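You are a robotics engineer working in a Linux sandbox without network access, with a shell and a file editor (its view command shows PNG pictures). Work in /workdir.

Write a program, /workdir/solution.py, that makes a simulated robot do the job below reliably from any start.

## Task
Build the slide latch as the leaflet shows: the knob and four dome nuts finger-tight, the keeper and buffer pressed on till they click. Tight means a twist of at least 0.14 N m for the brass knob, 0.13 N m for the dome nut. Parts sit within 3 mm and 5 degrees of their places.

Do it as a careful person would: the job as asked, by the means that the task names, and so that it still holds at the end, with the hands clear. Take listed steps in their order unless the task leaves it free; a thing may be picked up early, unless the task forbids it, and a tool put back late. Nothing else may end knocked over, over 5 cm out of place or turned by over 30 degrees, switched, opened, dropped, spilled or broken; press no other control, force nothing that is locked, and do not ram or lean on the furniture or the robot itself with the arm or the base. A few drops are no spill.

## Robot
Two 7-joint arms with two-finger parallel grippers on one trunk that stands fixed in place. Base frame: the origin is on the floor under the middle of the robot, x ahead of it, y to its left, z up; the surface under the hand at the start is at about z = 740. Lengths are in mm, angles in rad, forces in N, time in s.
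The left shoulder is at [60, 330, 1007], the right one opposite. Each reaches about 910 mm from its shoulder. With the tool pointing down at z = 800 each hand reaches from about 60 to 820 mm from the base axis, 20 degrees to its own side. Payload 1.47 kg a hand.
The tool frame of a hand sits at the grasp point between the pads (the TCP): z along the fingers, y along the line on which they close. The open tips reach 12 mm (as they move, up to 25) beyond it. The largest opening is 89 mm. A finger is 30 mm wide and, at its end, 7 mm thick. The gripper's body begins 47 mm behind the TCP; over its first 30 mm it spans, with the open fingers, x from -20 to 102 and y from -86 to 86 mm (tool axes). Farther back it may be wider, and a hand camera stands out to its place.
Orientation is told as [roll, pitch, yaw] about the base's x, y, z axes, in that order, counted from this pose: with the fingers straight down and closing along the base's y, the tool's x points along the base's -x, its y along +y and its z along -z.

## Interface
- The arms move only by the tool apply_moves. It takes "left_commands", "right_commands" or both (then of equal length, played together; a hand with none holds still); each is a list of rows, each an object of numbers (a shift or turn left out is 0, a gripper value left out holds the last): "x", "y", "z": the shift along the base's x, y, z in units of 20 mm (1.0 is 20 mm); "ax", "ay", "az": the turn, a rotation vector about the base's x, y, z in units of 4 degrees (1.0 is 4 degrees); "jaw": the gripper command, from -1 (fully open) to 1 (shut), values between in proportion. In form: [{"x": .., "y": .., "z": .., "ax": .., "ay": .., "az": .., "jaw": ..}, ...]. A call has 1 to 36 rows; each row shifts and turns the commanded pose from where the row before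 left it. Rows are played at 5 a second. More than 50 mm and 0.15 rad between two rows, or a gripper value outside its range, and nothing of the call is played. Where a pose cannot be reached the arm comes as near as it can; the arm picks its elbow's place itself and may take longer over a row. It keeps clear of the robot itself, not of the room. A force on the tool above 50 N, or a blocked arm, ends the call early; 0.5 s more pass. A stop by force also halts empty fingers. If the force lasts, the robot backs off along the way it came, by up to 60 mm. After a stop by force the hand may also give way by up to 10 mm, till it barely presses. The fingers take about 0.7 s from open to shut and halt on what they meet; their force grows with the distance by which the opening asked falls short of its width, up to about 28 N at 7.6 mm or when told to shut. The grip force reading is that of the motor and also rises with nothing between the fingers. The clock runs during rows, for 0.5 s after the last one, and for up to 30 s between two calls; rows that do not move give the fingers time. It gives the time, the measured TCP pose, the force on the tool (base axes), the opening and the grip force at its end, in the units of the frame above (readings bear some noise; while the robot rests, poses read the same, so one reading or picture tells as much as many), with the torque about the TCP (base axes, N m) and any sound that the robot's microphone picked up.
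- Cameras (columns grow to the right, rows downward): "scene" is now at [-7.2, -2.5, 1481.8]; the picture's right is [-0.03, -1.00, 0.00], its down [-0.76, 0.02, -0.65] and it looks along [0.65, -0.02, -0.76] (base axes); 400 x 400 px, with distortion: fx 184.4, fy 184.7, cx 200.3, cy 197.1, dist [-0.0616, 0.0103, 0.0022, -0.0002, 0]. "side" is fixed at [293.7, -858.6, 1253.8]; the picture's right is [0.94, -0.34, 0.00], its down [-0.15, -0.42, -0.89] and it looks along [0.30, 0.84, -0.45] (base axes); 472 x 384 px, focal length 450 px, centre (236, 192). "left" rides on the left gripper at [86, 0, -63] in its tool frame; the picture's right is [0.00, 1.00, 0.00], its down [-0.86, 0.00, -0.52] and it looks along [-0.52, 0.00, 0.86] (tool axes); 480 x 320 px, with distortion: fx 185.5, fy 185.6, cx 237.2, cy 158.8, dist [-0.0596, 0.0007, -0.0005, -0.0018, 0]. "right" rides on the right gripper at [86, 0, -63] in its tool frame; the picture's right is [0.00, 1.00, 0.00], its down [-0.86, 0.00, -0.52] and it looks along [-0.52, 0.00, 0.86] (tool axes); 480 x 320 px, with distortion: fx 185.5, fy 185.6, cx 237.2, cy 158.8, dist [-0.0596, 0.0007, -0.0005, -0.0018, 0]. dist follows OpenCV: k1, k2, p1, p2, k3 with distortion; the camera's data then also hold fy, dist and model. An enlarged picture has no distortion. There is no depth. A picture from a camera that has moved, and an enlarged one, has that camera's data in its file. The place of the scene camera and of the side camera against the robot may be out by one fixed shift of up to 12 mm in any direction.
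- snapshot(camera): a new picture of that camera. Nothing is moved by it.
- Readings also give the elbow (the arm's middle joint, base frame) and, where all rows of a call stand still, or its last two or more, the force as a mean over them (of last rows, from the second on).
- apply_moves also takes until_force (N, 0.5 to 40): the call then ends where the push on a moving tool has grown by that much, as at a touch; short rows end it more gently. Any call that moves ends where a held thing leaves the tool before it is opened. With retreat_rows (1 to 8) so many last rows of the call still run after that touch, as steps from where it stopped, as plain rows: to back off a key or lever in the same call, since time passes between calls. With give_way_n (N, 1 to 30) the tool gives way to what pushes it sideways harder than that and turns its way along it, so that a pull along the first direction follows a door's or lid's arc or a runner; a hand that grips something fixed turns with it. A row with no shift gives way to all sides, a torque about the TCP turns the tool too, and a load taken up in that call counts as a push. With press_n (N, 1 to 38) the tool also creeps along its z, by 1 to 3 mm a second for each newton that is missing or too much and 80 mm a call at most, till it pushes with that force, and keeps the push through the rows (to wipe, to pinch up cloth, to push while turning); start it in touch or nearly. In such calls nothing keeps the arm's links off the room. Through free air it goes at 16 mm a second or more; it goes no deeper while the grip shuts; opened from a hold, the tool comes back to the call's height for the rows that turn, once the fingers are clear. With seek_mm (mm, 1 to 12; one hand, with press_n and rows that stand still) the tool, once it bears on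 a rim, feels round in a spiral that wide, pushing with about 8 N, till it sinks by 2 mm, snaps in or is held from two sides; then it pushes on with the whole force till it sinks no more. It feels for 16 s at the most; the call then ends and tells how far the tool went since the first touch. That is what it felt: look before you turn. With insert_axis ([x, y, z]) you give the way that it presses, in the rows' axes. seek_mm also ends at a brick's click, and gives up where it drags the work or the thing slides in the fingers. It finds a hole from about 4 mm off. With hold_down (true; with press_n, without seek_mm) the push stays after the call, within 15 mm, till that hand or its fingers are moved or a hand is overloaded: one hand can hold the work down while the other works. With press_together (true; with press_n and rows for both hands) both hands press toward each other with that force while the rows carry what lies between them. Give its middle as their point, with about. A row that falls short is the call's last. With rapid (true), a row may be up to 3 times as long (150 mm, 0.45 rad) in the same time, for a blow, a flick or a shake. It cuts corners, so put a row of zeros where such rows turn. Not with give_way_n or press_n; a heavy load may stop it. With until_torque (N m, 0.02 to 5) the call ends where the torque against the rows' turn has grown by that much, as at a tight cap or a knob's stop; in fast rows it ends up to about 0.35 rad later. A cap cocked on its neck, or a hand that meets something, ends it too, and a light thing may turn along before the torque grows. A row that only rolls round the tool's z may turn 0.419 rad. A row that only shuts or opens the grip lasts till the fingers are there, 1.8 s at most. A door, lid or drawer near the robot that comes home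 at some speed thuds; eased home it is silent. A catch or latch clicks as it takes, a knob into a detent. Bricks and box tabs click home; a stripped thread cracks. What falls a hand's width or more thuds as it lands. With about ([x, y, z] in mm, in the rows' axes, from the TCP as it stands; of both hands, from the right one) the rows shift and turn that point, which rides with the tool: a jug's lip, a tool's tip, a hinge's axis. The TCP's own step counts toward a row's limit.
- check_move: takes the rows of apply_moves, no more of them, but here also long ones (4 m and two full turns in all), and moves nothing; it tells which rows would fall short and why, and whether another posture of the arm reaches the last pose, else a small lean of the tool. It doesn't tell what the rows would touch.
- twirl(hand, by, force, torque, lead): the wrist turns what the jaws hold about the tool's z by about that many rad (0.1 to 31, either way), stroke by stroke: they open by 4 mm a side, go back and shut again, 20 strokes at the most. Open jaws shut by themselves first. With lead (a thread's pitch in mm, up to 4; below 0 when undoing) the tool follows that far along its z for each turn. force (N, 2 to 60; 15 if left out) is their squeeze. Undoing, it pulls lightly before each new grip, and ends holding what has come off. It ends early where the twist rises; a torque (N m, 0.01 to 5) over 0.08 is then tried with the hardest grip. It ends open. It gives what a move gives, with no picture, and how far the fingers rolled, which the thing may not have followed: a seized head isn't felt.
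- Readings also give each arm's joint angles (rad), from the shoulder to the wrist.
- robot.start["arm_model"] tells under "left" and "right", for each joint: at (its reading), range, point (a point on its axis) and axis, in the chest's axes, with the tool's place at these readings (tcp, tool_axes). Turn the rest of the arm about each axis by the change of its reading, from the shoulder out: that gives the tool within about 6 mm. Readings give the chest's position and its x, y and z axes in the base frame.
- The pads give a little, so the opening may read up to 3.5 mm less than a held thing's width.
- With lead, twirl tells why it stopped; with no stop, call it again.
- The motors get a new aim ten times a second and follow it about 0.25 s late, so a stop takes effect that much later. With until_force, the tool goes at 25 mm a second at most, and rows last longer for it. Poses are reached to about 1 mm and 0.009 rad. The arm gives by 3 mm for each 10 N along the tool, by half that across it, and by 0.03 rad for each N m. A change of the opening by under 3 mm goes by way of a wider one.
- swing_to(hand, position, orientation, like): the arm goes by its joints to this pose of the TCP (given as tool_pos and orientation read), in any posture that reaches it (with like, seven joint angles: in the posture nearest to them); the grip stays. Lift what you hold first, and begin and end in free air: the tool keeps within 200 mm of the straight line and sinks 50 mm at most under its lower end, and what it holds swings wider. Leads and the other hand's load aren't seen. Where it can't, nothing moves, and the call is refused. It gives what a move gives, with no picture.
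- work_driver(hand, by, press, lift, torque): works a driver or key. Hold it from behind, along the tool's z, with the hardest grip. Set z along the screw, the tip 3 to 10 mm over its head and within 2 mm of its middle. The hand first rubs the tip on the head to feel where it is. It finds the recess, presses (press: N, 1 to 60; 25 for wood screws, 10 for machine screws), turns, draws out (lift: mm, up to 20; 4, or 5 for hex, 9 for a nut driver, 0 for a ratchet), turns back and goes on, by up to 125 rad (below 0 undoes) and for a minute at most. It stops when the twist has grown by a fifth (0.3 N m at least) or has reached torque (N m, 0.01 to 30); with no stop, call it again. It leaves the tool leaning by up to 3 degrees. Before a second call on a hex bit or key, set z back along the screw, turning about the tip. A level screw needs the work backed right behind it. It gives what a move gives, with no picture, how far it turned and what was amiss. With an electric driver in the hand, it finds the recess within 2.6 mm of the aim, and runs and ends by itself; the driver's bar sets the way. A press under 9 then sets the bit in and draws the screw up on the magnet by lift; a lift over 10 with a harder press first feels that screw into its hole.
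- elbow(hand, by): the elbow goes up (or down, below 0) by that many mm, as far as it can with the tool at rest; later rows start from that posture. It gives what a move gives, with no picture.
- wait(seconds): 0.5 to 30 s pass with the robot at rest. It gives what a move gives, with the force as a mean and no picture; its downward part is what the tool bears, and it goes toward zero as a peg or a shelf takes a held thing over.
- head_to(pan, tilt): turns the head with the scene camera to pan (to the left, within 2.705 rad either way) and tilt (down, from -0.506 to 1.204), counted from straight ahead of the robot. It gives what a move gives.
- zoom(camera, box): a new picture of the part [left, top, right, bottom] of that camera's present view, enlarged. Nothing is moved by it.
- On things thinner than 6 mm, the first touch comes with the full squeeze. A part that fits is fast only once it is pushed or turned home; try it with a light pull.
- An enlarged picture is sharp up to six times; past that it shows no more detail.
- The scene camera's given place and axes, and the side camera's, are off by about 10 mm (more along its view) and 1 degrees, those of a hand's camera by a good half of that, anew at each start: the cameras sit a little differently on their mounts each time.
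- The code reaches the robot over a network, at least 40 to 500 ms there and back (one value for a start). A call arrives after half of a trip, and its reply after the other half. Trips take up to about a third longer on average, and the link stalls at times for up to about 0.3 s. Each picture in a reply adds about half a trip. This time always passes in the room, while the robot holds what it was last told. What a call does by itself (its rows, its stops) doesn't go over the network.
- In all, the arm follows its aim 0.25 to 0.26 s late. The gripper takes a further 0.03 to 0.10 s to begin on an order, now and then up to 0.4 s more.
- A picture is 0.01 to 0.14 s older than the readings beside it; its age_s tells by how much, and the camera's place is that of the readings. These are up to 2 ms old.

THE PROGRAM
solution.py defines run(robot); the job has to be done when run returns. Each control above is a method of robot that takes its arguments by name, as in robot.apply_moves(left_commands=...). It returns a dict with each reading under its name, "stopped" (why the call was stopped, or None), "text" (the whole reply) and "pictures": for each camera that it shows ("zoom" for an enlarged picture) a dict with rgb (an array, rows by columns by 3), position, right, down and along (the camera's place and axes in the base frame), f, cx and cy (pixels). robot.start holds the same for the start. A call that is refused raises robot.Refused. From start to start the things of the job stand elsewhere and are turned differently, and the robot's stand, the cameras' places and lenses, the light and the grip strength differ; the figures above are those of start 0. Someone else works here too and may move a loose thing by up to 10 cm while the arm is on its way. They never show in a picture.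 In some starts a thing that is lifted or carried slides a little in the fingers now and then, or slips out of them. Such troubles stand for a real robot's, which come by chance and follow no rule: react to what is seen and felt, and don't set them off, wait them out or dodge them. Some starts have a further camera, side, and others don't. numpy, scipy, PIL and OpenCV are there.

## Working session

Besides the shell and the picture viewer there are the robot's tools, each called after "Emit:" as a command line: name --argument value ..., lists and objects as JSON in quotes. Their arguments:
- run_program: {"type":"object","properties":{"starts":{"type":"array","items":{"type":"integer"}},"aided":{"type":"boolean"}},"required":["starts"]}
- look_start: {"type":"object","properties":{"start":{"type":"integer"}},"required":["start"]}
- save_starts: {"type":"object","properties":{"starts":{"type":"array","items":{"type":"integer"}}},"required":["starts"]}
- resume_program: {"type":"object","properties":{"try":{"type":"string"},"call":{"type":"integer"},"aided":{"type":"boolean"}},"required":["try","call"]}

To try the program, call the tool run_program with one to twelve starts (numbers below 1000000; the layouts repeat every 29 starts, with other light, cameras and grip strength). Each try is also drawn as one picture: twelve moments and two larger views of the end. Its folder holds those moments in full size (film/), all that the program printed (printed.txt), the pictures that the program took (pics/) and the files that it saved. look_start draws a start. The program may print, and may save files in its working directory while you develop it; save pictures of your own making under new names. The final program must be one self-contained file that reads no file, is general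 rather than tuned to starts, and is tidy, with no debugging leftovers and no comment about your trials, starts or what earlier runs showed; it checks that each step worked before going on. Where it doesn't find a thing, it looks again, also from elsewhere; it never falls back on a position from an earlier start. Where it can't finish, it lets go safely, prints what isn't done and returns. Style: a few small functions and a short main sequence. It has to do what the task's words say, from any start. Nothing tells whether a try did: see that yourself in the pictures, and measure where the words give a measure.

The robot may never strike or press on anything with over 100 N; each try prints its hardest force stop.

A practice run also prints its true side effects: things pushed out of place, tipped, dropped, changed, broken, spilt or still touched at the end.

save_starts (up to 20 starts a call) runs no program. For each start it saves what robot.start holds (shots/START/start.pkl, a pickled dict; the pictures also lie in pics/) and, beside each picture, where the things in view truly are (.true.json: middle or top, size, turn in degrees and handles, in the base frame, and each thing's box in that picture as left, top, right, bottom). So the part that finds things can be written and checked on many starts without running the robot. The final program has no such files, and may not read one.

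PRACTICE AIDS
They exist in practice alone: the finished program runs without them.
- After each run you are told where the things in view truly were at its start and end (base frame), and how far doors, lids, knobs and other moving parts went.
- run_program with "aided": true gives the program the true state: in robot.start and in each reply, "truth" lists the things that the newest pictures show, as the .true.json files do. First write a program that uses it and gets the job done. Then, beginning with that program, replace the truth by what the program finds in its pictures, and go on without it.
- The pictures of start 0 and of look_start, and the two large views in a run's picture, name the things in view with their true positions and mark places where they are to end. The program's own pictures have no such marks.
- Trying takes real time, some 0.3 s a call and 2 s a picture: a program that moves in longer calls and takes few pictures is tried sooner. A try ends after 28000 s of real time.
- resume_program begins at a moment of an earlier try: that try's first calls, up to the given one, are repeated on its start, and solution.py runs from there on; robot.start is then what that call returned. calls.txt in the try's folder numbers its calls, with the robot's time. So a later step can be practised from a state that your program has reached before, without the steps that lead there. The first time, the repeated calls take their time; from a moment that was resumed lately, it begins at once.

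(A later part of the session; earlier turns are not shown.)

```bash
cd /workdir; cat dev/src/3_vision.py dev/src/4_arms.py dev/src/5_base.py
```

```text
# ---------------------------------------------------------------- vision

MAP_SIZE = (900, 1400)


def on_map(points):
    """Column and row on the map of the table, which shows it as the robot faces it."""
    return (700, 1050) - np.asarray(points)[..., 1::-1]


def paint(picture, pixels, value):
    cv2.fillConvexPoly(picture, cv2.convexHull(np.round(pixels).astype(np.int32)), value)


def disc(size):
    return cv2.getStructuringElement(cv2.MORPH_ELLIPSE, (size, size))


def morph(mask, operation, size):
    return cv2.morphologyEx(np.uint8(mask), operation, disc(size)) > 0


def grown(mask, margin):
    return morph(mask, cv2.MORPH_DILATE, 2 * margin + 1)


def hidden(hulls, points, eye):
    """Which of the points lie behind one of the convex hulls, seen from the eye."""
    behind = np.zeros(len(points), bool)
    for planes in hulls:
        start, end = (planes[:, :3] @ np.atleast_2d(place).T + planes[:, 3:] + 0.25 for place in (points, eye))
        if not ((start.min(1, initial=1) > 0) & (end[:, 0] > 0)).any():
            crossing = start / np.where(start == end, 1, start - end)
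            enter = np.where(start > 0, np.where(end <= 0, crossing, 2), 0).max(0)
            leave = np.where((start <= 0) & (end > 0), crossing, 1).min(0)
            behind |= enter < leave
    return behind


class View:
    """An enlarged picture, the camera's pose and the solids that may stand in the way."""

    def __init__(self, rgb, focal, centre, camera, screens=()):
        self.rgb, self.focal, self.centre, self.camera = rgb, focal, centre, camera
        self.size = np.array(rgb.shape[1::-1])
        self.screens = list(screens)

    @cached_property
    def hulls(self):
        """Each screen's faces, and the corners of the box that it takes up in the picture."""
        return [(faces(corners), self.pixels(corners).min(0), self.pixels(corners).max(0)) for corners in self.screens]

    def pixels(self, points, pose=np.eye(4)):
        seen = carry(inv(self.camera) @ pose, points)
        return seen[..., :2] / np.maximum(seen[..., 2:], 1) * self.focal + self.centre

    def scale(self, pose):
        """Pixels per mm at this pose."""
        return self.focal / (inv(self.camera) @ pose)[2, 3]

    def ground(self, pixel, z):
        """The point at height z that this pixel shows."""
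        ray = self.camera[:3, :3] @ np.r_[(pixel - self.centre) / self.focal, 1]
        return self.camera[:3, 3] + ray * (z - self.camera[2, 3]) / ray[2]

    def colours(self, pixels):
        pixels = np.asarray(pixels, np.float32)
        return cv2.remap(self.rgb, pixels[..., 0], pixels[..., 1], cv2.INTER_CUBIC, borderMode=cv2.BORDER_REPLICATE)

    def inside(self, pixels, border=4):
        return ((pixels > border) & (pixels < self.size - border)).all(-1)

    def covered(self, solids):
        """A mask of the pixels that these solids cover."""
        mask = np.zeros(self.rgb.shape[:2], np.uint8)
        for corners in solids:
            paint(mask, self.pixels(corners), 1)
        return mask > 0

    def from_above(self):
        """The same sight redrawn on the map of the table, a pixel to the mm, and a mask of what it shows."""
        eye = self.camera[:3, 3]
        camera = frame(*eye, -PI / 2, 0, PI)
        top = View(np.zeros(MAP_SIZE), eye[2] - TABLE_Z, on_map(eye), camera, self.screens)
        corners = box((500, 600), (0, 100), (TABLE_Z,))
        warp = cv2.getPerspectiveTransform(*(view.pixels(corners).astype(np.float32) for view in (self, top)))
        top.rgb = cv2.warpPerspective(self.rgb, warp, MAP_SIZE[::-1], borderMode=cv2.BORDER_REPLICATE)
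        shown = cv2.warpPerspective(np.float32(~self.covered(self.screens)), warp, MAP_SIZE[::-1]) > 0.99
        return top, shown

    def contour(self, shape, pose):
        """The shape's points that show as edges, their pixels and the edges' normals."""
        eye = (inv(pose) @ self.camera)[:3, 3]
        sight = eye - shape.points
        sight /= norm(sight, axis=1, keepdims=True)
        facing = np.abs((sight * shape.ways).sum(1))
        shown = np.where(shape.skin, facing < 0.034, facing < 0.96) & self.inside(self.pixels(shape.points, pose))
        tangents = np.where(shape.skin[:, None], np.cross(shape.ways, sight), shape.ways)[shown]
        points = shape.points[shown]
        pixels = self.pixels(points, pose)
        first, last = pixels.min(0, initial=np.inf), pixels.max(0, initial=0)
        screens = [planes for planes, low, high in self.hulls if min(*(last - low), *(high - first)) > 0]
        shown = ~hidden(shape.hulls, points, eye) & ~hidden(screens, carry(pose, points), self.camera[:3, 3])
        points, pixels = points[shown], pixels[shown]
        along = self.pixels(points + 0.1 * tangents[shown], pose) - pixels
        return points, pixels, along[:, ::-1] * (-1, 1) / norm(along, axis=1, keepdims=True)

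    def edge_offsets(self, pixels, normals, reach):
        """How far along each normal the likeliest edge lies, in pixels, and how strong it is."""
        steps = np.arange(-np.ceil(reach) - 1, np.ceil(reach) + 1.1, 0.5)
        lines = pixels[:, None] + normals[:, None] * steps[:, None]
        sideways = normals[:, None, ::-1] * (1, -1)
        profile = np.mean([self.colours(lines + sideways * shift) for shift in (-2, -1, 0, 1, 2)], 0)
        slope, steps = norm(profile[:, 2:] - profile[:, :-2], axis=2), steps[2:-2]
        before, here, after = slope[:, :-2], slope[:, 1:-1], slope[:, 2:]
        merit = np.sqrt(here) * (here > before) * (here >= after) * np.exp(-(steps / reach) ** 2)
        best = np.arange(len(pixels)), merit.argmax(1)
        vertex = (before - after)[best] / np.minimum((before - 2 * here + after)[best], -1e-6) / 4
        return steps[best[1]] + np.clip(vertex, -0.5, 0.5), here[best] * (merit[best] > 0)

    def edge_field(self, shrink):
        """The local edge direction as cosine and sine of twice its angle, faded out where there is no edge."""
        small = cv2.resize(self.rgb, None, fx=shrink, fy=shrink, interpolation=cv2.INTER_AREA)
        across, down = (cv2.Sobel(small, -1, *order) / 8 for order in ((1, 0), (0, 1)))
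        tensor = np.dstack([(across ** 2 - down ** 2).sum(2), 2 * (across * down).sum(2)])
        field = tensor / ((across ** 2 + down ** 2).sum(2, keepdims=True) + 25)
        return cv2.GaussianBlur(field, (0, 0), 0.7)

    def matcher(self, shape, point, shifts):
        """A function that scores a pose near the point, for each of the shifts, by the edges that it lies on."""
        shrink = min(1.0, 1.3 / self.scale(frame(*point)))
        offsets = np.round((self.pixels(point + shifts) - self.pixels(point)) * shrink).astype(int)
        span = np.abs(offsets).max() + 1
        field = np.pad(self.edge_field(shrink), ((span, span + 2), (span, span + 2), (0, 0)))
        cells = (offsets + span) @ (1, 2 * span + 1)

        def scores(pose):
            _, pixels, normals = self.contour(shape, pose)
            doubled = np.c_[normals[:, 0] ** 2 - normals[:, 1] ** 2, 2 * normals.prod(1)].astype(np.float32)
            total = np.zeros((2 * span + 1,) * 2, np.float32)
            for (u, v), way in zip(((pixels + 0.5) * shrink).astype(int), doubled):
                total += field[v:v + 2 * span + 1, u:u + 2 * span + 1] @ way
            return total.ravel()[cells] / (len(pixels) + 10)

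        return scores


def search(shape, views, guesses, radius, rises=(0,)):
    """The guess that matches the views best, shifted by up to the radius and by one of the rises: (score, pose)."""
    steps = np.linspace(-radius, radius, 2 * int(radius / 0.75) + 1)
    shifts = box(steps, steps, rises)
    matchers = [view.matcher(shape, carry(guesses[0], shape.points.mean(0)), shifts) for view in views]
    best = -1.0, guesses[0]
    for guess in guesses:
        scores = sum(matcher(guess) for matcher in matchers) / len(views)
        if scores.max() > best[0]:
            best = scores.max(), shifted(guess, shifts[scores.argmax()])
    return best


def fit(shape, views, placed, spread, reaches, x=0.0):
    """Finds the unknowns x for which the shape at placed(x, view) lies on the edges in the views.

    spread is each unknown's likely size; reaches tells round by round how far to look for an edge, in mm.
    Gives x and the share of the contour that was matched.
    """
    spread = np.array(spread, float)
    x, matched = x + 0 * spread, [[False]]
    for reach in reaches:
        rows, gaps, matched = [np.diag(1 / spread)], [-x / spread], [[False] * 5]
        for view in views:
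            pose = placed(x, view)
            points, pixels, normals = view.contour(shape, pose)
            if not len(points):
                continue
            scale = view.scale(pose)
            offsets, strength = view.edge_offsets(pixels, normals, max(2.0, reach * scale))
            slopes = [((view.pixels(points, placed(x + step, view)) - pixels) * normals).sum(1) / 1e-4
                      for step in np.eye(len(x)) * 1e-4]
            weight = np.sqrt(np.minimum(strength / 8, 1) * (strength > 1.5)) / (1 + (2 * offsets / scale / reach) ** 2)
            rows.append(np.transpose(slopes) * weight[:, None] / scale / reach)
            gaps.append(offsets * weight / scale / reach)
            matched.append(np.clip(strength / 5 - 0.1, 0, 1) * (np.abs(offsets) < 0.7 + 0.33 * scale))
        x = x + np.linalg.lstsq(np.vstack(rows), np.concatenate(gaps), rcond=None)[0]
    return x, np.concatenate(matched).mean()


def refine(shape, views, pose, spread, reaches=(2, 1.5, 1, 1, 0.7, 0.5, 0.5)):
    """The pose that fits the views best, near the given one, and the share of the contour that was matched."""
    x, share = fit(shape, views, lambda x, view: pose @ nudge(x), spread, reaches)
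    return pose @ nudge(x), share


# ---------------------------------------------------------------- arms

DOWN = np.diag([-1.0, 1.0, -1.0, 1.0])
CAMERA_ON_TOOL = frame(86, 0, -63, pitch=-0.5438) @ frame(yaw=PI / 2)
REACH = 636  # from shoulder to wrist, with the elbow still a little bent
FULL_OPENING = 89
PLUMB = [0, 0, -1]


class Link:
    """The robot, its newest readings and all that it has heard."""

    def __init__(self, robot):
        self.robot = robot
        self.state = robot.start
        self.sounds = []
        self.arms = [Arm(self, "right"), Arm(self, "left")]

    def call(self, control, **arguments):
        try:
            reply = getattr(self.robot, control)(**arguments)
        except self.robot.Refused as refusal:
            raise Trouble(f"{control} was refused: {refusal}") from None
        if "left_tool_pos" in reply:
            self.state = reply
        self.sounds += str(reply.get("heard", "")).replace(",", " ").split()
        return reply


class Arm:
    def __init__(self, link, side):
        self.link, self.side = link, side
        self.sign = 1 if side == "left" else -1
        self.shoulder = np.array([60, 330 * self.sign, 1007.0])
        self.rest = frame(340, 480 * self.sign, 985, PI) @ DOWN
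        self.mount = CAMERA_ON_TOOL
        self.load = None

    def read(self, name):
        return np.array(self.link.state[f"{self.side}_{name}"], float)

    @property
    def pose(self):
        return frame(*self.read("tool_pos"), *self.read("orientation")[::-1]) @ DOWN

    @property
    def opening(self):
        return float(self.read("width"))

    @property
    def parked(self):
        return norm(shift_between(self.pose, self.rest)) < 30

    def heading(self, point):
        return np.arctan2(point[1] - self.shoulder[1], point[0] - self.shoulder[0])

    def spin(self, pose):
        """The wrist's turn at a pose: 0 with the camera on the far side, and at its stops near +-PI."""
        return wrap(yaw_of(pose @ DOWN) - self.heading(pose[:3, 3]) - PI)

    def stretch(self, pose):
        """The distance from shoulder to wrist that a pose needs."""
        way = carry(pose, (0, 0, -246.8)) - self.shoulder
        along = way @ pose[:3, 2]
        return np.hypot(along, norm(way - along * pose[:3, 2]) - 76)

    def reaches(self, pose):
        return 190 < self.stretch(pose) < REACH and abs(self.spin(pose)) < 2.45 and pose[1, 3] * self.sign > -260

    def drawn_in(self, pose):
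        """The pose, shifted toward the shoulder if it is out of reach."""
        heading = self.heading(pose[:3, 3])
        return shifted(pose, min(0, REACH + 4 - self.stretch(pose)) * np.array([np.cos(heading), np.sin(heading), 0]))

    def path(self, target, step, start=None):
        """Poses from here to the target, turning the way that the wrist's stops allow."""
        start = self.pose if start is None else start
        wound = self.sign * self.read("joint angles")[6]
        turn = self.spin(target) - wound - wrap(self.spin(start) - wound)
        turn += self.heading(target[:3, 3]) - self.heading(start[:3, 3])
        leans = [turn_between(frame(yaw=yaw_of(pose @ DOWN)), pose @ DOWN) for pose in (start, target)]
        leans = [lean @ frame(yaw=yaw_of(pose @ DOWN))[:3, :3] for lean, pose in zip(leans, (start, target))]
        shift = shift_between(start, target)
        count = int(max(norm(shift) / step, (abs(turn) + norm(leans[1] - leans[0])) / 0.14)) + 1
        return [frame(*start[:3, 3] + shift * share, yaw_of(start @ DOWN) + turn * share)
                @ nudge(np.r_[0, 0, 0, leans[0] + (leans[1] - leans[0]) * share]) @ DOWN
                for share in np.linspace(0, 1, count + 1)[1:]]

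    def play(self, steps, **options):
        """Plays the steps, each a pose of the tool or an opening of the jaws; gives the reason if it was stopped."""
        rows, pose = [], self.pose
        for step in steps:
            if np.isscalar(step):
                rows.append({"jaw": float(np.clip(1 - 2 * step / FULL_OPENING, -1, 1))})
            else:
                move = np.r_[shift_between(pose, step) / 20, np.degrees(turn_between(pose, step)) / 4]
                rows.append(dict(zip(("x", "y", "z", "ax", "ay", "az"), move.tolist())))
                pose = step
        for first in range(0, len(rows), 36):
            reply = self.link.call("apply_moves", **{f"{self.side}_commands": rows[first:first + 36]}, **options)
            if reply["stopped"]:
                return reply["stopped"]
        return None

    def follow(self, poses, opening=None):
        """Goes through the poses in free air, and makes sure that it arrives."""
        stopped = self.play(poses if opening is None or abs(opening - self.opening) < 1.5 else [opening] + poses)
        if not stopped and norm(shift_between(self.pose, poses[-1])) > 4:
            stopped = self.play(self.path(poses[-1], 20))
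        if stopped or norm(shift_between(self.pose, poses[-1])) > 8 or norm(turn_between(self.pose, poses[-1])) > 0.08:
            raise Trouble(f"the {self.side} hand did not get where it should ({stopped or 'out of reach'})")

    def move(self, target, step=45):
        self.follow([self.drawn_in(pose) for pose in self.path(target, step)])

    def settle(self, target, tolerance):
        """Works off what is left of the way to the target."""
        for gain in (1, 0.8, 0.7, 0.6, 0.6):
            shift, turn = shift_between(self.pose, target), turn_between(self.pose, target)
            if norm(shift * (1, 1, 0.7)) < tolerance and norm(turn) < 0.014:
                break
            self.follow(self.path(turned(shifted(self.pose, gain * shift), self.pose[:3, 3], gain * turn), 10))

    def feel(self, target, force, step=1.2):
        """Goes toward the target till something resists with this force; tells whether anything did."""
        stopped = self.play(self.path(target, step), until_force=force)
        if stopped and "left the tool" in stopped:
            raise Trouble("the part left the fingers")
        return bool(stopped)

    def relax(self, limit=3.5):
        """Gives way till the tool bears next to no force."""
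        for _ in range(4):
            force = self.read("contact_force")
            if norm(force) > limit:
                self.play([shifted(self.pose, force * (0.12, 0.12, 0.25))])

    def set_jaws(self, opening):
        self.play([opening])

    @property
    def laden(self):
        return self.load is not None and self.load.held

    @property
    def locked(self):
        """Whether the elbow is too straight to bend again by itself."""
        return self.read("joint angles")[3] < 0.45

    @property
    def tangled(self):
        return np.abs(self.read("joint angles")[[2, 4]]).max() > 0.5

    def untangle(self):
        """Swings to rest in the posture with the elbow up."""
        like = [-self.sign * self.heading(self.rest[:3, 3]), -0.3, 0, 2.4, 0, 1.0, 0]
        with suppress(Trouble):
            retried(self.link.call, "swing_to", hand=self.side, position=self.rest[:3, 3].tolist(),
                    orientation=[0, 0, PI], like=like)

    def look(self, points, screens=()):
        """An enlarged picture of these points from the hand's camera."""
        self.link.call("wait", seconds=0.5)
        camera, lens = self.pose @ self.mount, self.link.robot.start["pictures"][self.side]
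        seen = carry(inv(camera), points)
        flat = seen[:, :2] / np.maximum(seen[:, 2:], 1)
        square = np.minimum((flat ** 2).sum(1, keepdims=True), 3)
        pixels = flat * (1 + lens["dist"][0] * square + lens["dist"][1] * square ** 2) * lens["f"]
        size = np.array(lens["rgb"].shape[1::-1])
        low, high = (np.clip(corner + (lens["cx"], lens["cy"]), 0, size) for corner in (pixels.min(0), pixels.max(0)))
        half = size / 2 * np.clip(((high - low) / size).max(), 1 / 6, 0.9)
        middle = np.clip((low + high) / 2, half, size - half)
        reply = self.link.call("zoom", camera=self.side, box=np.r_[middle - half, middle + half].tolist())
        fingers = [carry(self.pose, solid) for solid in finger_solids(self.opening, 0.7)]
        picture = reply["pictures"]["zoom"]
        rgb = cv2.GaussianBlur(picture["rgb"].astype(np.float32), (0, 0), 0.8)
        return View(rgb, picture["f"], np.array([picture["cx"], picture["cy"]]) - 0.5, camera, fingers + list(screens))

    def viewpoint(self, point, distance, spin=0.0, tilt=0.0):
        """A tool pose from which the camera sees the point clear of the fingers, leaning as the reach demands."""
        heading = self.heading(point)
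        pose = frame(yaw=heading + PI + spin, pitch=tilt) @ DOWN
        pose[:3, 3] = point - carry(pose @ self.mount, (0, -0.2 * distance, distance))
        for lean in np.arange(0, 0.9, 0.05):
            leant = turned(pose, point, lean * np.array([np.sin(heading), -np.cos(heading), 0]))
            if self.stretch(leant) < REACH - 10:
                return leant
        raise Trouble(f"the {self.side} hand cannot get a look at {np.round(point)}")
# ---------------------------------------------------------------- the base and the cameras

def find_base(arm):
    """Looks over the table till it sees the base; gives its rough pose."""
    for y in (-100, -300, 100):
        arm.move(frame(400, y, 1080, 0, -0.3) @ DOWN)
        view = arm.look(box((440, 830), (y - 230, y + 320), (PLATE_Z,)))
        guesses = [frame(630, y + 45, PLATE_Z, yaw - PI / 2) for yaw in np.arange(-0.15, 0.16, 0.03)]
        _, rough = search(BASE, [view.from_above()[0]], guesses, 220)
        base, share = max((sight_base(view, rough @ frame(yaw=yaw)) for yaw in (0, PI)), key=lambda found: found[1])
        if share > 0.7:
            return frame(*view.ground(view.pixels(base[:3, 3]), PLATE_Z), yaw_of(base))
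    raise Trouble("the base was not found")


def sight_base(view, base):
    """Where the base seems to be in a view whose camera pose is only roughly known, and how well it matches."""
    best = base, 0.0
    for z in (0, 5, -5, 10, -10, 15, -15):
        _, rough = search(BASE, [view], [base @ frame(z=z, yaw=yaw) for yaw in (-0.02, -0.01, 0, 0.01, 0.02)], 25)
        found = refine(BASE, [view], rough, (3, 3, 5, 0.01, 0.01, 0.02), (3, 3, 2, 2, 1.5, 1.5, 1, 1, 0.7, 0.5, 0.5))
        best = max(best, found, key=lambda found: found[1])
        if best[1] > 0.85:
            break
    return best


def calibrate(arm, base, doubt):
    """Sets the pose of the hand's camera from views of the base; gives the base's pose, in doubt by so many mm."""
    spread = np.r_[6, 6, 6, 0.015, 0.015, 0.015, doubt * np.array([1, 1, 0.05, 0.002])]
    x, marks = 0 * spread, []

    def placed(x, view):
        return view.camera @ inv(view.camera @ nudge(x[:6])) @ base @ frame(*x[6:])

    def gaps(x):
        return np.concatenate([x / spread] + [(view.pixels(points[::20], placed(x, view)) - pixels[::20]).ravel()
                                              for view, (points, pixels, _) in marks])

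    for along, spin, tilt, distance in calibration_looks(arm, base):
        arm.move(arm.viewpoint(carry(base, (along, 0, 10)), distance, spin, tilt))
        view = arm.look(carry(base, box((along - 70, along + 70), (-40, 40), (0,))))
        seen, share = sight_base(view, placed(x, view))
        if share > 0.7:
            marks.append((view, view.contour(BASE, seen)))
            x = least_squares(gaps, x, x_scale=spread, loss="soft_l1").x
    x, share = fit(BASE, [view for view, _ in marks], placed, spread, (1, 0.7, 0.5, 0.5, 0.5), x)
    debug('calibrated', arm.side, len(marks), round(share, 2), x * np.r_[1, 1, 1, 1e3, 1e3, 1e3, 1, 1, 1, 1e3])
    if len(marks) < 3 or share < 0.7:
        raise Trouble(f"the {arm.side} camera could not be set against the base")
    arm.mount = arm.mount @ nudge(x[:6])
    return base @ frame(*x[6:])


def calibration_looks(arm, base):
    """Where along the base to look, with which spin and tilt of the hand, and from how far."""
    near = 90 * np.sign(arm.sign * base[1, 0])
    far = -near if arm.sign * base[1, 3] > -50 else 0
    return ((near / 3, 0, 0.5, 230), (near / 3, -1.7 * arm.sign, 0.1, 190), (far, 0, 0, 180), (near, 0, 0, 180),
            (near / 3, 1.7 * arm.sign, 0.1, 190))
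```

```bash
cd /workdir; cat dev/src/6_bench.py
```

```text
# ---------------------------------------------------------------- what lies on the table

class Sight:
    """A view redrawn on the map and sorted into bare table and all else."""

    def __init__(self, view):
        self.view = view
        self.top, shown = view.from_above()
        log = np.log(np.maximum(self.top.rgb, 0) + 10)
        light, green, warm = log.mean(2), log @ np.float32([-0.5, 1, -0.5]), log @ np.float32([0.5, 0, -0.5])
        plain = shown & (np.abs(warm) < 0.25) & (light > 4)
        if plain.sum() < 500:
            raise Trouble("no table in view")
        plain &= green >= np.percentile(green[plain], 60)
        light, green, warm = (tone - np.median(tone[plain]) for tone in (light, green, warm))
        edgy = morph(np.hypot(cv2.Sobel(light, -1, 1, 0), cv2.Sobel(light, -1, 0, 1)) > 0.45, cv2.MORPH_CLOSE, 5)
        odd = (np.hypot(green, warm / 1.5) > 0.052) | (light < -0.7) | (light > 0.45) | edgy
        shown = morph(shown, cv2.MORPH_ERODE, 7)
        odd = morph(morph(odd & shown, cv2.MORPH_CLOSE, 3), cv2.MORPH_OPEN, 5)
        table = np.zeros(MAP_SIZE, np.uint8)
        paint(table, np.argwhere(morph(shown & ~odd, cv2.MORPH_OPEN, 13) | plain & ~shown)[:, ::-1], 1)
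        self.frame = shown & table.any(0)
        self.beyond = ~np.maximum.accumulate(shown)
        self.pale = self.frame & odd & (light > -0.25)
        self.shown = shown & morph(table, cv2.MORPH_ERODE, 5)
        self.odd = self.shown & odd
        red, brass = (warm > 0.2) & (green < -0.25), (warm > 0.13) & (green > -0.1)
        self.colours = {"red": red, "brass": brass, "dark": (light < -0.25) & ~red & ~brass, "grey": ~red & ~brass}

    def outline(self, part):
        return grown(self.top.covered(part.solids), 1)

    def overlap(self, part):
        """How well the part's outline and colour agree with what is not bare table."""
        outline = self.outline(part)
        seen = outline & self.shown
        whole = seen.sum() > 0.6 * outline.sum() and self.view.inside(self.view.pixels(part.surroundings(6))).all()
        if not whole or self.colours[part.kind.colour][seen].mean() < 0.3:
            return 0.0
        return (seen & self.odd).sum() / (seen | self.odd & grown(outline, 8)).sum()

    def recognise(self, blob):
        """The part that explains the blob best, if any does."""
        best, found = 0.58, None
        for kind, radius in product(KINDS, (1, 0.25 * np.sqrt(blob.sum()) + 8)):
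            guesses = self.guesses(kind, blob)
            if guesses:
                part = Part(kind, search(kind.shape, [self.view], guesses, radius)[1])
                share = locate(part, self.view, radius / 10)
                score = self.overlap(part) * (0.6 + 0.4 * share)
                if score > best:
                    best, found = score, part
        return found

    def guesses(self, kind, blob):
        """Poses in which an upright part of this kind might make up the blob."""
        middle, sides, angle = cv2.minAreaRect(cv2.findNonZero(np.uint8(blob)))
        if not 0.7 < max(sides) / kind.size < 2.2 + 15 / kind.size or self.colours[kind.colour][blob].mean() < 0.2:
            return []
        if kind.size > 60:
            yaws = -np.radians(angle + 90 * (sides[1] > sides[0])) + np.arange(-7, 8) * 2.2 / kind.size
        else:
            yaws = np.arange(0, kind.period + 0.01, 0.13)
        x, y, _ = self.top.ground(np.array(middle), TABLE_Z + kind.bounds[:, 2].mean())
        return [frame(x, y, TABLE_Z, yaw) for yaw in yaws]

    def parts(self):
        """Finds the parts, and strikes them from what is unexplained."""
        found, waiting = [], blobs(self.odd)
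        while waiting:
            blob = waiting.pop()
            part = self.recognise(blob)
            if part:
                found.append(part)
                self.odd &= ~grown(self.outline(part), 3)
                waiting += blobs(blob & morph(self.odd, cv2.MORPH_OPEN, 9))
        return found


def blobs(mask, least=130, most=9000):
    count, labels, stats, _ = cv2.connectedComponentsWithStats(np.uint8(mask))
    return [labels == label for label in range(1, count) if least < stats[label, cv2.CC_STAT_AREA] < most]


def locate(part, view, doubt=3.0):
    """Fits the pose of a part that lies on something level to the view; gives the share of its edges found."""
    start = part.pose

    def placed(x, _):
        return turned(shifted(start, (x[0], x[1], 0)), start[:3, 3] + (x[0], x[1], 0), (0, 0, x[2]))

    x, share = fit(part.kind.shape, [view], placed, (doubt, doubt, 0.05), (2, 1.5, 1, 1, 0.7, 0.5, 0.5))
    part.pose = placed(x, view)
    return share


def spot(part, view, radius=10):
    """Finds the part anew within the radius of where it was; gives the share of its edges found."""
    turns = min(0.13, 2 / part.kind.size) * np.arange(-4, 5) if part.kind.period or not part.upright else [0]
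    guesses = [turned(part.pose, part.middle, (0, 0, turn)) for turn in turns]
    options = [Part(part.kind, search(part.kind.shape, [view], guesses, within)[1]) for within in (1, 4, radius)]
    shares = [locate(option, view) for option in options]
    part.pose = options[np.argmax(shares)].pose
    return max(shares)


def changes(before, after, solids):
    """The places on these solids where two views from one place differ, the largest first."""
    corners = box((500, 700), (-100, 100), (PLATE_Z,))
    warp = cv2.getPerspectiveTransform(*(view.pixels(corners).astype(np.float32) for view in (before, after)))
    old = cv2.warpPerspective(before.rgb, warp, after.size, borderMode=cv2.BORDER_REPLICATE)
    region = after.covered(solids)
    old = old * np.median((after.rgb[region] + 1) / (old[region] + 1), 0).astype(np.float32)
    old, new = np.log(np.maximum(old, 0) + 20), np.log(np.maximum(after.rgb, 0) + 20)
    gap = np.maximum(new - cv2.dilate(old, disc(3)), cv2.erode(old, disc(3)) - new).max(2)
    found = blobs(morph(morph(gap > 0.15, cv2.MORPH_CLOSE, 7), cv2.MORPH_OPEN, 5), 120, np.inf)
    found = sorted((blob for blob in found if (blob & region).sum() > 80), key=np.sum, reverse=True)
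    return [after.ground(np.array(ndimage.center_of_mass(blob)[::-1]), PLATE_Z + 12) for blob in found]


def rough_poses(part, views, heights):
    """Where a part might lie near its place: the best match for each level, way of lying and quarter turn."""
    kind, (x, y, _) = part.kind, part.middle
    floors = map_values(heights, part.middle + lattice(box(*[(-kind.size / 2, kind.size / 2)] * 2, (0,)), 4))
    levels = [level for level in (TABLE_Z, PLATE_Z, PLATE_Z + 18) if floors.min() - 9 < level < floors.max() + 9]
    leans = np.array((0, 0.35, 0.7) if np.ptp(floors) else (0,)) * min(1, 80 / kind.size)
    for level, rest, lean, quarter in product(levels, (frame(), *kind.rests), leans, range(4)):
        yaws = quarter * PI / 2 + np.arange(0, PI / 2, min(0.2, 6 / kind.size))
        guesses = [kind.lying(frame(yaw=yaw, roll=lean) @ rest, x, y, level) for yaw in yaws]
        yield search(kind.shape, views, guesses, 11 + kind.size / 6, np.arange(-8, 9, 2))


def rolled_over(kind, pose):
    """The poses with the same outline, but another face up."""
    middle, sides = kind.bounds.mean(0), np.ptp(kind.bounds, axis=0)
    for axis, quarters in product(np.eye(3)[:2], (1, 2, 3)):
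        turn = turned(frame(), middle, axis * quarters * PI / 2)
        if np.abs(np.abs(turn[:3, :3] @ sides) - sides).max() < 9:
            yield pose @ turn


def climb(kind, views, pose):
    """Tips, turns and shifts a pose by ever smaller steps while it matches the views better."""
    sides = np.ptp(kind.bounds, axis=0)
    turns = box(*[(0, -1, 1)] * 3) * np.minimum(1, 40 / np.maximum(np.roll(sides, 1), np.roll(sides, 2)))
    for step in (0.3, 0.3, 0.15, 0.15, 0.07):
        guesses = [pose @ turned(frame(), kind.bounds.mean(0), step * turn) for turn in turns]
        _, pose = search(kind.shape, views, guesses, 3 + step * kind.size / 3, np.arange(-4.5, 5, 1.5))
    return pose


def identify(part, views, solids):
    """Finds how a part lies near its place, on the table or on these solids; gives the share of its edges found."""
    kind, shape, heights = part.kind, part.kind.shape, relief(solids)
    floor = cv2.erode(heights, disc(7))

    def judged(pose):
        pose, share = refine(shape, views, pose, (2, 2, 2, 0.1, 0.1, 0.1), (2, 2, 1.5, 1.5, 1, 1, 0.7, 0.5, 0.5))
        count = sum(len(view.contour(shape, pose)[0]) for view in views)
        sunk = np.clip(-clearance(floor, pose, shape.points) - 1.5, 0, 5)
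        score = share * count / (count + 30) + search(shape, views, [pose], 1)[0]
        return score + 0.07 * (tilt_of(pose) < 0.3) - 0.04 * sunk, share - 0.1 * sunk, pose

    options = [judged(pose) for pose in [part.pose] + best_poses(rough_poses(part, views, heights), 30)]
    options += [judged(climb(kind, views, pose)) for pose in best_poses(options, 5)]
    options += [judged(climb(kind, views, pose)) for pose in rolled_over(kind, *best_poses(options, 1))]
    for score, share, pose in sorted(options, key=lambda option: -option[0])[:6]: debug("    ? rest", round(score, 2), round(share, 2), Part(part.kind, pose).middle, round(np.degrees(tilt_of(pose))))
    _, share, part.pose = max(options, key=lambda option: option[0])
    return share


def best_poses(options, count):
    """Of options that begin with a score and end with a pose, the best poses."""
    return [option[-1] for option in sorted(options, key=lambda option: -option[0])[:count]]


class Bench:
    """What is known of the table: the base, the parts built in, the loose ones and all else that stands there."""

    def __init__(self, base):
        self.base = base
        self.built = {}  # by step
        self.loose = []
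        self.mishaps = {}  # for each kind, the places where something went wrong with such a part
        self.oddities = []  # places on the base that have changed for no known reason
        self.searched = []  # the places where a part was looked for in vain, during the present step
        self.tried = []  # the poses at which a hand has taken hold, during the present step
        self.picture = None  # of the base, before the present step
        self.table, self.clutter, self.card, self.bare = np.zeros((4,) + MAP_SIZE, bool)

    @property
    def todo(self):
        return [step for step in range(len(STEPS)) if step not in self.built]

    @property
    def wanted(self):
        return STEPS[self.todo[0]][0]

    def next_step(self, kind):
        return next(step for step in self.todo if STEPS[step][0] is kind)

    def seat(self, kind):
        """The next free seat for a part of this kind. The knob's goes along with the bar."""
        seat = self.base @ STEPS[self.next_step(kind)][1]
        return seat @ frame(self.built[BAR_STEP].offset(seat)[0]) if kind is KNOB else seat

    def within(self, point):
        """Whether a point is clear of the other job's things, which stand further left."""
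        return point[1] < self.base[1, 3] + 470

    def forget(self, part):
        self.loose = [other for other in self.loose if other is not part]

    def add(self, part):
        """Notes a loose part, in place of whatever was thought to lie there."""
        footprint = np.zeros(MAP_SIZE, np.uint8)
        paint(footprint, on_map(np.vstack(part.solids)), 1)
        self.clutter &= ~grown(footprint, 15)
        self.card &= ~grown(footprint, 6)
        self.loose = [other for other in self.loose if other is not part and not part.covers(other.middle, 4)] + [part]

    def build_in(self, part):
        self.forget(part)
        self.built[self.next_step(part.kind)] = part
        self.picture, self.searched, self.tried = None, [], []

    def fixed(self, without=None):
        """The solids of the base and of what is built on it."""
        built = (part.solids for part in self.built.values() if part is not without)
        return sum(built, [carry(self.base, solid) for solid in BASE.solids])

    def solids(self, without=None):
        return sum((part.solids for part in self.loose if part is not without), self.fixed(without))

    def scan(self, view):
        """Takes in all that the view shows."""
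        sight = Sight(view)
        found = [part for part in sight.parts() if self.within(part.middle)]
        kept = [part for part in self.loose
                if part.aloft or (sight.odd | ~sight.shown)[sight.outline(part)].mean() > 0.6]
        self.loose = found + kept
        rest = ~grown(sight.top.covered(sum((part.solids for part in self.loose), [])), 4)
        card = morph(morph(sight.pale & rest, cv2.MORPH_CLOSE, 3), cv2.MORPH_OPEN, 9)
        card[int(on_map(self.base[:3, 3])[1]) - 60:] = False
        self.card[sight.frame] = False
        for blob in blobs(card, 2000, np.inf):
            self.card |= blob & (grown(blob, 3) & sight.beyond).any()
        self.clutter[sight.shown] = morph(sight.odd & rest, cv2.MORPH_OPEN, 7)[sight.shown]
        self.bare |= sight.shown & ~self.table & rest & ~self.clutter
        self.table |= sight.shown

    def strays(self, kind, thorough):
        """Places where a lost part may lie, the likeliest first: things that have turned up, or any small thing."""
        def odds(place):
            return (min(norm(place - mishap) for mishap in self.mishaps.get(kind, [self.base[:2, 3]]))
                    + 400 * sum(norm(place - other) < 12 for other in self.searched))

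        found = self.oddities + [part.middle[:2] for part in self.loose if map_values(self.bare, [part.middle]).all()]
        for mask in [morph(self.clutter & self.bare, cv2.MORPH_OPEN, 7)] + [self.clutter] * thorough:
            found += [(1050, 700) - np.array(ndimage.center_of_mass(blob))
                      for blob in blobs(mask, kind.size ** 2 / 25 + 60, 6000)]
        places = []
        for place in sorted(filter(self.within, found), key=odds):
            if (thorough or odds(place) < 200) and all(norm(place - other) > 8 for other in places):
                places.append(place)
        return places[:5]

    def heights(self, without=None):
        """The map of how high things stand. The leaflets lean back from their feet."""
        behind = np.cumsum(np.maximum.accumulate(self.card[::-1]), 0)[::-1]
        others = np.maximum(25 * self.clutter, (behind > 0) * np.minimum(20 + 2.9 * behind, 275))
        return np.maximum(np.float32(TABLE_Z + others), relief(self.solids(without)))


def relief(solids):
    """The map of how high these solids stand."""
    heights = np.full(MAP_SIZE, TABLE_Z, np.float32)
    for corners in sorted(solids, key=lambda corners: corners[:, 2].max()):
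        paint(heights, on_map(corners), corners[:, 2].max())
    return heights


def map_values(picture, points):
    columns, rows = np.clip(np.round(on_map(points)), 0, np.subtract(MAP_SIZE[::-1], 1)).astype(int).T
    return picture[rows, columns]


def clearance(heights, pose, points):
    """How far the points, carried by the pose, stay above all that stands on the table."""
    points = carry(pose, points)
    return (points[:, 2] - map_values(heights, points)).min()
```

```bash
cd /workdir; cat dev/src/7_plan.py dev/src/9_main.py
```

```text
# ---------------------------------------------------------------- planning

TILTS = 0, 0.06, 0.12, -0.12, 0.18, 0.24, -0.24, 0.3, 0.36, -0.36, 0.48, 0.6
FIRST_TURN = PI / 6  # by which a thread is started
DETOUR = 3.5  # the cost of setting a part down and taking it up again


@dataclass
class Grip:
    """A hand at a handle, turned about the part's axis and tilted about the line on which the fingers close."""
    arm: Arm
    handle: Handle
    turn: float
    tilt: float
    aside: float = 0  # how far it is shifted along the pads
    play: float = 10  # by how much the open jaws are wider than the handle

    plays = 18, 10, 6

    @property
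    def opening(self):
        return min(self.handle.width + self.play, FULL_OPENING)

    @cached_property
    def pose(self):
        """The tool's pose in the frame of the part."""
        height = self.handle.tips + 15 * abs(np.sin(self.tilt))
        aside = np.clip(np.clip(30 * self.tilt, -11, 11) + self.aside, -self.handle.slack, self.handle.slack)
        return (frame(0, 0, height, self.turn + self.handle.yaw + PI / 2)
                @ frame(-aside, self.handle.offset, pitch=self.tilt) @ DOWN @ frame(z=-tip_depth(self.handle.width)))

    @property
    def hold(self):
        return inv(self.pose)

    def fits(self, opening):
        return abs(opening - self.handle.width) < 2.5

    def lays(self, hold):
        """How the held part may come to lie: (quarter turns short of upright, its turn, its lean as it is let go)."""
        square = frame(yaw=-np.arctan2(hold[1, 1], hold[1, 0]))
        return [(abs(quarter), frame(roll=quarter * PI / 2) @ square, frame(roll=lean))
                for quarter, lean in product((0, 1, -1, 2), (0, 0.25, -0.25))]


@dataclass
class WaistGrip(Grip):
    """A grip on a fallen part, tilted about its waist."""
    waist: float = 0
    depth: float = 0  # how far the tips reach beyond the waist
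    askew: float = 0  # by how much the pads will turn the part as it is lifted

    @property
    def plays(self):
        return (23,) if self.askew else (16, 9)

    @cached_property
    def pose(self):
        return (frame(0, 0, self.waist, self.turn, (self.handle in EDGES) * PI / 2 + self.askew)
                @ frame(yaw=self.handle.yaw + PI / 2, pitch=self.tilt) @ DOWN
                @ frame(self.aside, 0, self.depth - tip_depth(self.handle.width)))

    @property
    def hold(self):
        return inv(replace(self, askew=0).pose)

    def fits(self, opening):
        return -2.5 < opening - self.handle.width < 2.5 + 18 * abs(self.askew)

    def lays(self, hold):
        return [(0, frame(), frame(pitch=0.95 * np.sign(hold[2, 0])))] if self.handle in EDGES else super().lays(hold)


@dataclass
class Pinch(Grip):
    """A grip from above, across a part whichever way, that serves only to bring it into the open."""
    lay: np.ndarray = None  # the part's pose, seen from a level place between the finger tips

    @cached_property
    def pose(self):
        return inv(self.lay) @ frame(pitch=self.tilt) @ DOWN @ frame(z=-tip_depth(self.handle.width))

    def fits(self, opening):
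        return max(5, self.handle.width - 14) < opening < self.handle.width + 2.5

    def lays(self, hold):
        return [(2, self.lay, frame())]


class Room:
    """The room that the things on the table leave for a hand."""

    def __init__(self, bench, without=None):
        heights, self.tried = bench.heights(without), bench.tried
        self.tight, self.ample, self.wide = (cv2.dilate(heights, disc(size)) for size in (3, 9, 25))

    def cost(self, arm, pose, opening):
        """How awkward a pose of the tool is; infinite if it is out of reach or the hand would touch something."""
        points = hand_points(round(opening))
        if not (arm.reaches(pose) and arm.reaches(raised(pose, 25))) or clearance(self.tight, pose, points) < 0:
            return np.inf
        cramped = clearance(self.ample, pose, points) < 0
        across = min(0, arm.sign * pose[1, 3]) / 200
        outward, sideways, _ = carry(frame(yaw=-arm.heading(pose[:3, 3])), pose[:3, 2])
        bent = 3 * (min(outward, 0) ** 2 + sideways ** 2) ** 2
        return (0.6 * cramped + 0.3 * across ** 2 + bent + 0.1 * arm.spin(pose) ** 2
                + 0.4 * (arm.stretch(pose) / REACH) ** 12)

    def grip_cost(self, grip, pose):
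        """The same for a grip on a part at this pose, with room for the jaws to shut. A fresh grip is preferred."""
        tool = pose @ grip.pose
        cost = self.cost(grip.arm, tool, grip.opening)
        if cost == np.inf or clearance(self.tight, tool, hand_points(round(grip.handle.width))) < 0:
            return np.inf
        return cost + 1.2 * sum(norm(shift_between(old, tool)) < 5 and norm(turn_between(old, tool)) < 0.3
                                for old in self.tried)

    def best_turn(self, arm, kind, hold, width, pose):
        """Of all poses of a held part that serve as well as this one, the easiest to bring it to: (cost, pose)."""
        threaded = kind.joint == "thread"
        poses = [pose @ frame(yaw=turn) for turn in (np.arange(12) * FIRST_TURN if threaded else kind.turns)]
        costs = np.array([self.cost(arm, pose @ inv(hold), width + 10) for pose in poses])
        costs = np.maximum(costs, np.roll(costs, threaded))
        return costs.min(), poses[costs.argmin()]


@dataclass
class Plan:
    cost: float
    grip: Grip
    detours: int  # how often the part must be set down on the way to its seat


def plan_pick(arms, room, part, seat):
    """The best way to take a loose part."""
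    plan = plan_upright(arms, room, part, seat) if part.upright else plan_rescue(arms, room, part, rescue_grips(part))
    return plan if plan.grip else plan_rescue(arms, room, part, pinches(part))


def plan_upright(arms, room, part, seat):
    kind, best = part.kind, Plan(np.inf, None, 9)
    for aside, tilt, arm, handle in product((0, 7, -7, 15, -15, 22, -22), TILTS, arms, kind.handles):
        cost = (3 if tilt > 0 else -5) * tilt + 0.12 * abs(aside)
        onward, suits = DETOUR, handle is kind.handles[0] and abs(tilt) < 0.4
        if cost + 0.3 + DETOUR * (not suits) > best.cost:
            continue
        if suits:
            hold = Grip(arm, handle, 0, tilt, aside).hold
            onward = min(onward, room.best_turn(arm, kind, hold, handle.width, seat)[0])
        for turn, play in product(kind.turns, Grip.plays):
            grip = Grip(arm, handle, turn, tilt, aside, play)
            total = cost + room.grip_cost(grip, part.pose) + 5 / (grip.opening - handle.width) + onward
            if total < best.cost:
                best = Plan(total, grip, int(onward >= DETOUR))
    return best


def ways_down(kind, grip, hold):
    """The ways to leave a held part on the table, the best first: (cost, detours left, its pose, the tool's pose).

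    Where the hand would touch the table, the part is let go a little above it, or leaning so that it falls back.
    """
    ways, hand = [], hand_points(round(grip.handle.width + grip.handle.play))
    for left, turn, lean in grip.lays(hold):
        rest, tool = kind.lying(turn, 0, 0, TABLE_Z), kind.lying(lean @ turn, 0, 0, TABLE_Z) @ inv(hold)
        drop = max(-4, TABLE_Z + 1.2 - carry(tool, hand)[:, 2].min())
        if drop < 14 and np.ptp(carry(rest, kind.bounds)[:, 2]) < 50:
            ways.append((2 * DETOUR * left + 0.15 * max(drop, 0) + 3 * abs(lean[2, 1]), left, rest, raised(tool, drop)))
    return sorted(ways, key=lambda way: way[0])


def withdrawn(tool):
    """The pose to which an opened hand must slide so that its lower finger is no longer under the part."""
    return shifted(tool, -55 * tool[2, 1] * tool[:3, 1] * (1, 1, 0))


def rescue_grips(part):
    """The grips from above that suit the way in which a fallen part lies, each with its cost and as yet no arm."""
    kind = part.kind
    handles = [(handle, 0) for handle in kind.handles if handle.width > 10]
    handles += product(EDGES, (0, 0.3, -0.3, 0.6, -0.6)) if kind is BAR else []
    for (handle, askew), turn, tilt in product(handles, kind.turns, np.arange(-31, 32) / 10):
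        grip = WaistGrip(None, handle, turn, tilt, waist=kind.waist, askew=askew)
        _, roll, down, _ = (part.pose @ grip.pose)[2]
        if abs(roll) < 0.45 and down < -0.4 and not (handle in EDGES and abs(tilt) > 0.15):
            span = np.ptp(carry(frame(yaw=-handle.yaw), kind.bounds)[:, 1])
            for aside, depth in product(np.arange(-3, 4) * max(4, span / 7), (2, 3.5, 5, 8, 12)):
                cost = 1.5 * (1 + down) + 2 * abs(roll) + abs(askew) + 2 * (aside / min(span / 2 + 8, 45)) ** 2
                if abs(aside) < 50 and (aside or handle not in EDGES):
                    yield cost + 4 / depth, replace(grip, aside=aside, depth=depth)


def pinches(part):
    """The pinches that suit a part, each with its cost and as yet no arm."""
    for yaw in np.arange(24) * PI / 12:
        level = frame(*part.middle, yaw)
        corners = carry(inv(level), np.vstack(part.solids))
        (_, left, low), (length, right, _) = corners.min(0), corners.max(0)
        for aside, rise, tilt in product((0, 5, -5, 9, -9, 12, -12), (1.5, 4, 7, 11), (0, 0.3, -0.3, 0.6, -0.6)):
            if right - left < 82 and rise < -low:
                tips = level @ frame(aside * max(1, length / 20), (left + right) / 2, low + rise + 15 * abs(np.sin(tilt)))
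                grip = Pinch(None, Handle(0, right - left, 0, 0), 0, tilt, lay=inv(tips) @ part.pose)
                yield (aside / 12) ** 2 + rise / 8 + 2 * abs(tilt) + (right - left) / 20, grip


def plan_rescue(arms, room, part, grips):
    """The best of these ways to take a part and set it down elsewhere."""
    best = Plan(np.inf, None, 9)
    for cost, grip in sorted(grips, key=lambda option: option[0]):
        if cost + DETOUR < best.cost and carry(grip.hold, part.kind.bounds)[:, 2].min() > -42:
            for onward, left, _, _ in ways_down(part.kind, grip, grip.hold)[:1]:
                for arm, play in product(arms, grip.plays):
                    option = replace(grip, arm=arm, play=play)
                    total = cost + DETOUR + onward + 5 / (option.opening - grip.handle.width)
                    total += room.grip_cost(option, part.pose) if total < best.cost else 0
                    if total < best.cost:
                        best = Plan(total, option, left + 1)
    return best


def free_places(bench, room, part):
    """Turns and shifts that bring a part from the origin to a bare place of the table, the handiest first."""
    ideal = min(bench.base[0, 3] - 130, 520), bench.base[1, 3] / 2, 0
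    table, footprint = morph(bench.table, cv2.MORPH_ERODE, 41), lattice(np.vstack(part.solids), 6)
    for shift in sorted(box(np.arange(-200, 101, 20), np.arange(-300, 301, 20), (0,)), key=norm):
        for yaw in np.arange(8) * PI / 4:
            place = frame(*ideal + shift, yaw)
            if map_values(table, carry(place, footprint)).all() and clearance(room.wide, place, footprint) > -0.1:
                yield place


def plan_spot(arms, bench, load):
    """A free place on the table for the held part, from which it can be taken on: (its pose, the tool's pose)."""
    room, kind, options = Room(bench), load.part.kind, []
    for _, left, rest, tool in ways_down(kind, load.grip, load.hold):
        for place in free_places(bench, room, Part(kind, rest)):
            cost = max(room.cost(load.arm, place @ pose, load.opening) for pose in (tool, withdrawn(tool)))
            if cost < min([option[0] for option in options], default=np.inf) - 0.1:
                further = plan_pick(arms, room, Part(kind, place @ rest), bench.seat(kind)).detours - left
                options.append((cost + DETOUR * max(further, 0), place @ rest, place @ tool))
                if options[-1][0] < 0.9 or len(options) > 30:
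                    break
        if options:
            return min(options, key=lambda option: option[0])[1:]
    raise Trouble(f"there is no room to set the {kind.name} down")


def plan_strokes(arms, room, part):
    """The grip at which strokes round a threaded part begin, and the angle of each stroke."""
    options = []
    for arm, tilt in product(arms, (0, 0.06, 0.12, 0.18, 0.24, 0.3, 0.36)):
        grips = [Grip(arm, part.kind.handles[0], turn, tilt) for turn in np.arange(12) * PI / 6]
        costs = [room.grip_cost(grip, part.pose) for grip in grips]
        for first, count in product(range(0, 12, 2 if part.kind.period else 1), (2, 4, 6, 8)):
            swept = [(first - step) % 12 for step in range(count + 1)]
            spins = [arm.spin(part.pose @ grips[index].pose) for index in swept]
            if (np.diff(spins) < 0).all():
                cost = max(costs[index] for index in swept) + 8 * tilt + 6 / count
                options.append((cost, grips[first], count * PI / 6))
    cost, grip, angle = min(options, key=lambda option: option[0])
    if cost == np.inf:
        raise Trouble(f"no hand can turn the {part.kind.name}")
    return grip, angle
# ---------------------------------------------------------------- the job

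ROUNDS = 12  # the most that one step may take


def in_place(arms, bench, part):
    """Looks whether a liner or the bar is still where it was put, and notes how far the bar has slid."""
    arm, seen = nearest(arms, part.middle[1]), Part(part.kind, part.pose)
    travel(arm, bench, arm.viewpoint(part.middle, 170))
    share = spot(seen, arm.look(part.surroundings(15), bench.solids(part)), 25)
    aside, along, _ = seen.offset(part.pose)
    debug("  in place", part.kind.name, round(share, 2), seen.offset(part.pose))
    if share < 0.5 or abs(aside) > 2.5:
        return False
    if part.kind is BAR:
        part.pose = part.pose @ frame(0, along)
    return True


def centre_bar(arms, bench, knob):
    """Slides the bar by its knob to the middle of its way."""
    bar = bench.built[BAR_STEP]
    for _ in range(4):
        if not in_place(arms, bench, bar):
            raise Trouble("the slide bar is not to be seen")
        knob.pose = shifted(knob.pose, shift_between(knob.pose, bar.pose) * (1, 1, 0))
        gap = shift_between(bar.pose, bench.base) * (1, 1, 0)
        if norm(gap) < 1.2:
            return
        grip, _ = plan_strokes(arms, Room(bench, knob), knob)
        travel(grip.arm, bench, raised(knob.pose @ grip.pose, HOVER), grip.opening)
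        close_on(grip.arm, knob.pose @ grip.pose)
        grip.arm.play(grip.arm.path(shifted(grip.arm.pose, gap), 0.5), until_force=15)
        grip.arm.relax()
        grip.arm.set_jaws(grip.opening)
        grip.arm.move(raised(grip.arm.pose, HOVER), 15)
    raise Trouble("the slide bar does not go to the middle")


def confirm(arms, bench, part):
    """Makes sure that the part is on its seat, and counts its step as done."""
    seat, arm = bench.seat(part.kind), min(arms, key=lambda arm: arm.parked)
    view = arm.look(part.surroundings(10), bench.solids(part))
    pose, share = refine(part.kind.shape, [view], part.pose, (1, 1, 1, 0.01, 0.01, 0.03))
    debug("  seen", round(share, 2), (pose - part.pose)[:3, 3], 1000 * turn_between(part.pose, pose))
    if not (share > 0.6 and Part(part.kind, pose).seated(seat) or examine(arms, bench, part) and part.seated(seat)):
        raise Trouble(f"the {part.kind.name} is not on its seat")
    bench.build_in(part)


def review(arms, bench):
    """Compares the base with its picture from before the step, and finds out what has changed."""
    view = overview(arms, bench)
    bench.picture = bench.picture or view
    places = changes(bench.picture, view, bench.fixed())
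    debug("  changes", np.round(places))
    for part in [part for part in bench.loose if part.aloft]:
        examine(arms, bench, part)
    for x, y, z in places[:3]:
        if not any(part.covers((x, y, z), 25) for part in bench.loose):
            if not examine(arms, bench, Part(bench.wanted, bench.wanted.lying(frame(), x, y, PLATE_Z))):
                bench.oddities.append(np.array([x, y]))
    if places and bench.todo[0] <= BAR_STEP + 1 and not any(part.aloft for part in bench.loose):
        for step in [BAR_STEP] if BAR_STEP in bench.built else list(bench.built):
            if not in_place(arms, bench, bench.built[step]):
                bench.mishaps.setdefault(STEPS[step][0], []).append(bench.built[step].middle[:2])
                examine(arms, bench, bench.built.pop(step))


def advance(arms, bench):
    """Takes what lies on the base, or else the next part, and fits it if its grip suits; if not, sets it aside."""
    kind = bench.wanted
    if kind is KNOB:
        in_place(arms, bench, bench.built[BAR_STEP])
    aloft = [part for part in bench.loose if part.aloft]
    part = max(aloft, key=lambda part: part.middle[2]) if aloft else find(arms, bench, kind)
    if part.kind is kind and kind.joint == "loose" and part.seated(bench.seat(kind)):
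        return bench.build_in(part)
    plan = approach(arms, bench, part)
    load = take(bench, part, plan)
    if part.aloft and not load.comes_free():
        load.release(bench, part.pose)
        if not part.seated(bench.seat(part.kind), part.kind.entry):
            raise Trouble(f"the {part.kind.name} is stuck")
        part.pose = frame(*bench.seat(kind)[:3, 3], yaw_of(part.pose))
    elif plan.detours or part.kind is not kind:
        return set_aside(arms, bench, load)
    else:
        join(bench, load)
    if kind.joint == "thread":
        tighten(arms, bench, part)
    if kind is KNOB:
        centre_bar(arms, bench, part)
    confirm(arms, bench, part)


def let_go(arms, bench):
    """Sets down what a hand still holds, on a free place if it can, and opens the hands."""
    for arm in arms:
        arm.relax()
        with suppress(Trouble):
            if arm.laden and arm.load.comes_free():
                set_aside(arms, bench, arm.load)
        if arm.laden:
            arm.feel(raised(arm.pose, TABLE_Z - arm.pose[2, 3]), 4)
            arm.load.release(bench)
        elif not arm.parked:
            arm.load = None
            arm.set_jaws(min(arm.opening + 10, FULL_OPENING))


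def recover(arms, bench):
    """Frees the hands and looks over the table where they were."""
    places = [arm.pose[:2, 3] for arm in arms if not arm.parked]
    let_go(arms, bench)
    for place in places:
        bench.mishaps.setdefault(bench.wanted, []).append(place)
        look_down(arms, bench, *place, 300)


def assemble(arms, bench):
    """Goes through the steps; after a trouble it looks afresh how things lie, and goes on from there."""
    rounds, troubled = [0] * len(STEPS), False
    while bench.todo:
        rounds[bench.todo[0]] += 1
        if max(rounds) > ROUNDS:
            raise Trouble(f"the {bench.wanted.name} could not be fitted")
        debug("STEP", bench.todo[0], bench.wanted.name, "round", rounds[bench.todo[0]], "t", arms[0].link.state["clock"])
        try:
            if troubled:
                recover(arms, bench)
            review(arms, bench)
            advance(arms, bench)
            troubled = False
        except Trouble as trouble:
            print(f"Trouble: {trouble}.")
            troubled = True


def set_up(arms):
    """Finds the base, sets both hands' cameras against it and looks over the table."""
    right, left = arms
    left.move(left.rest)
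    bench = Bench(calibrate(right, find_base(right), 10))
    park(right, bench)
    calibrate(left, bench.base, 0.05)
    debug("base", bench.base[:3, 3], 1000 * (yaw_of(bench.base) + PI / 2))
    survey(arms, bench, (270, 50, -170), (60, -160), 340)
    return bench


def run(robot):
    arms, bench = Link(robot).arms, None
    try:
        bench = retried(set_up, arms)
        try:
            assemble(arms, bench)
            retried(centre_bar, arms, bench, bench.built[KNOB_STEP])
        finally:
            let_go(arms, bench)
            for arm in arms:
                park(arm, bench)
    except Trouble as trouble:
        todo = bench.todo if bench else range(len(STEPS))
        print(f"Stopped, since {trouble}. Not fitted: {', '.join(STEPS[step][0].name for step in todo) or 'nothing'}.")
```

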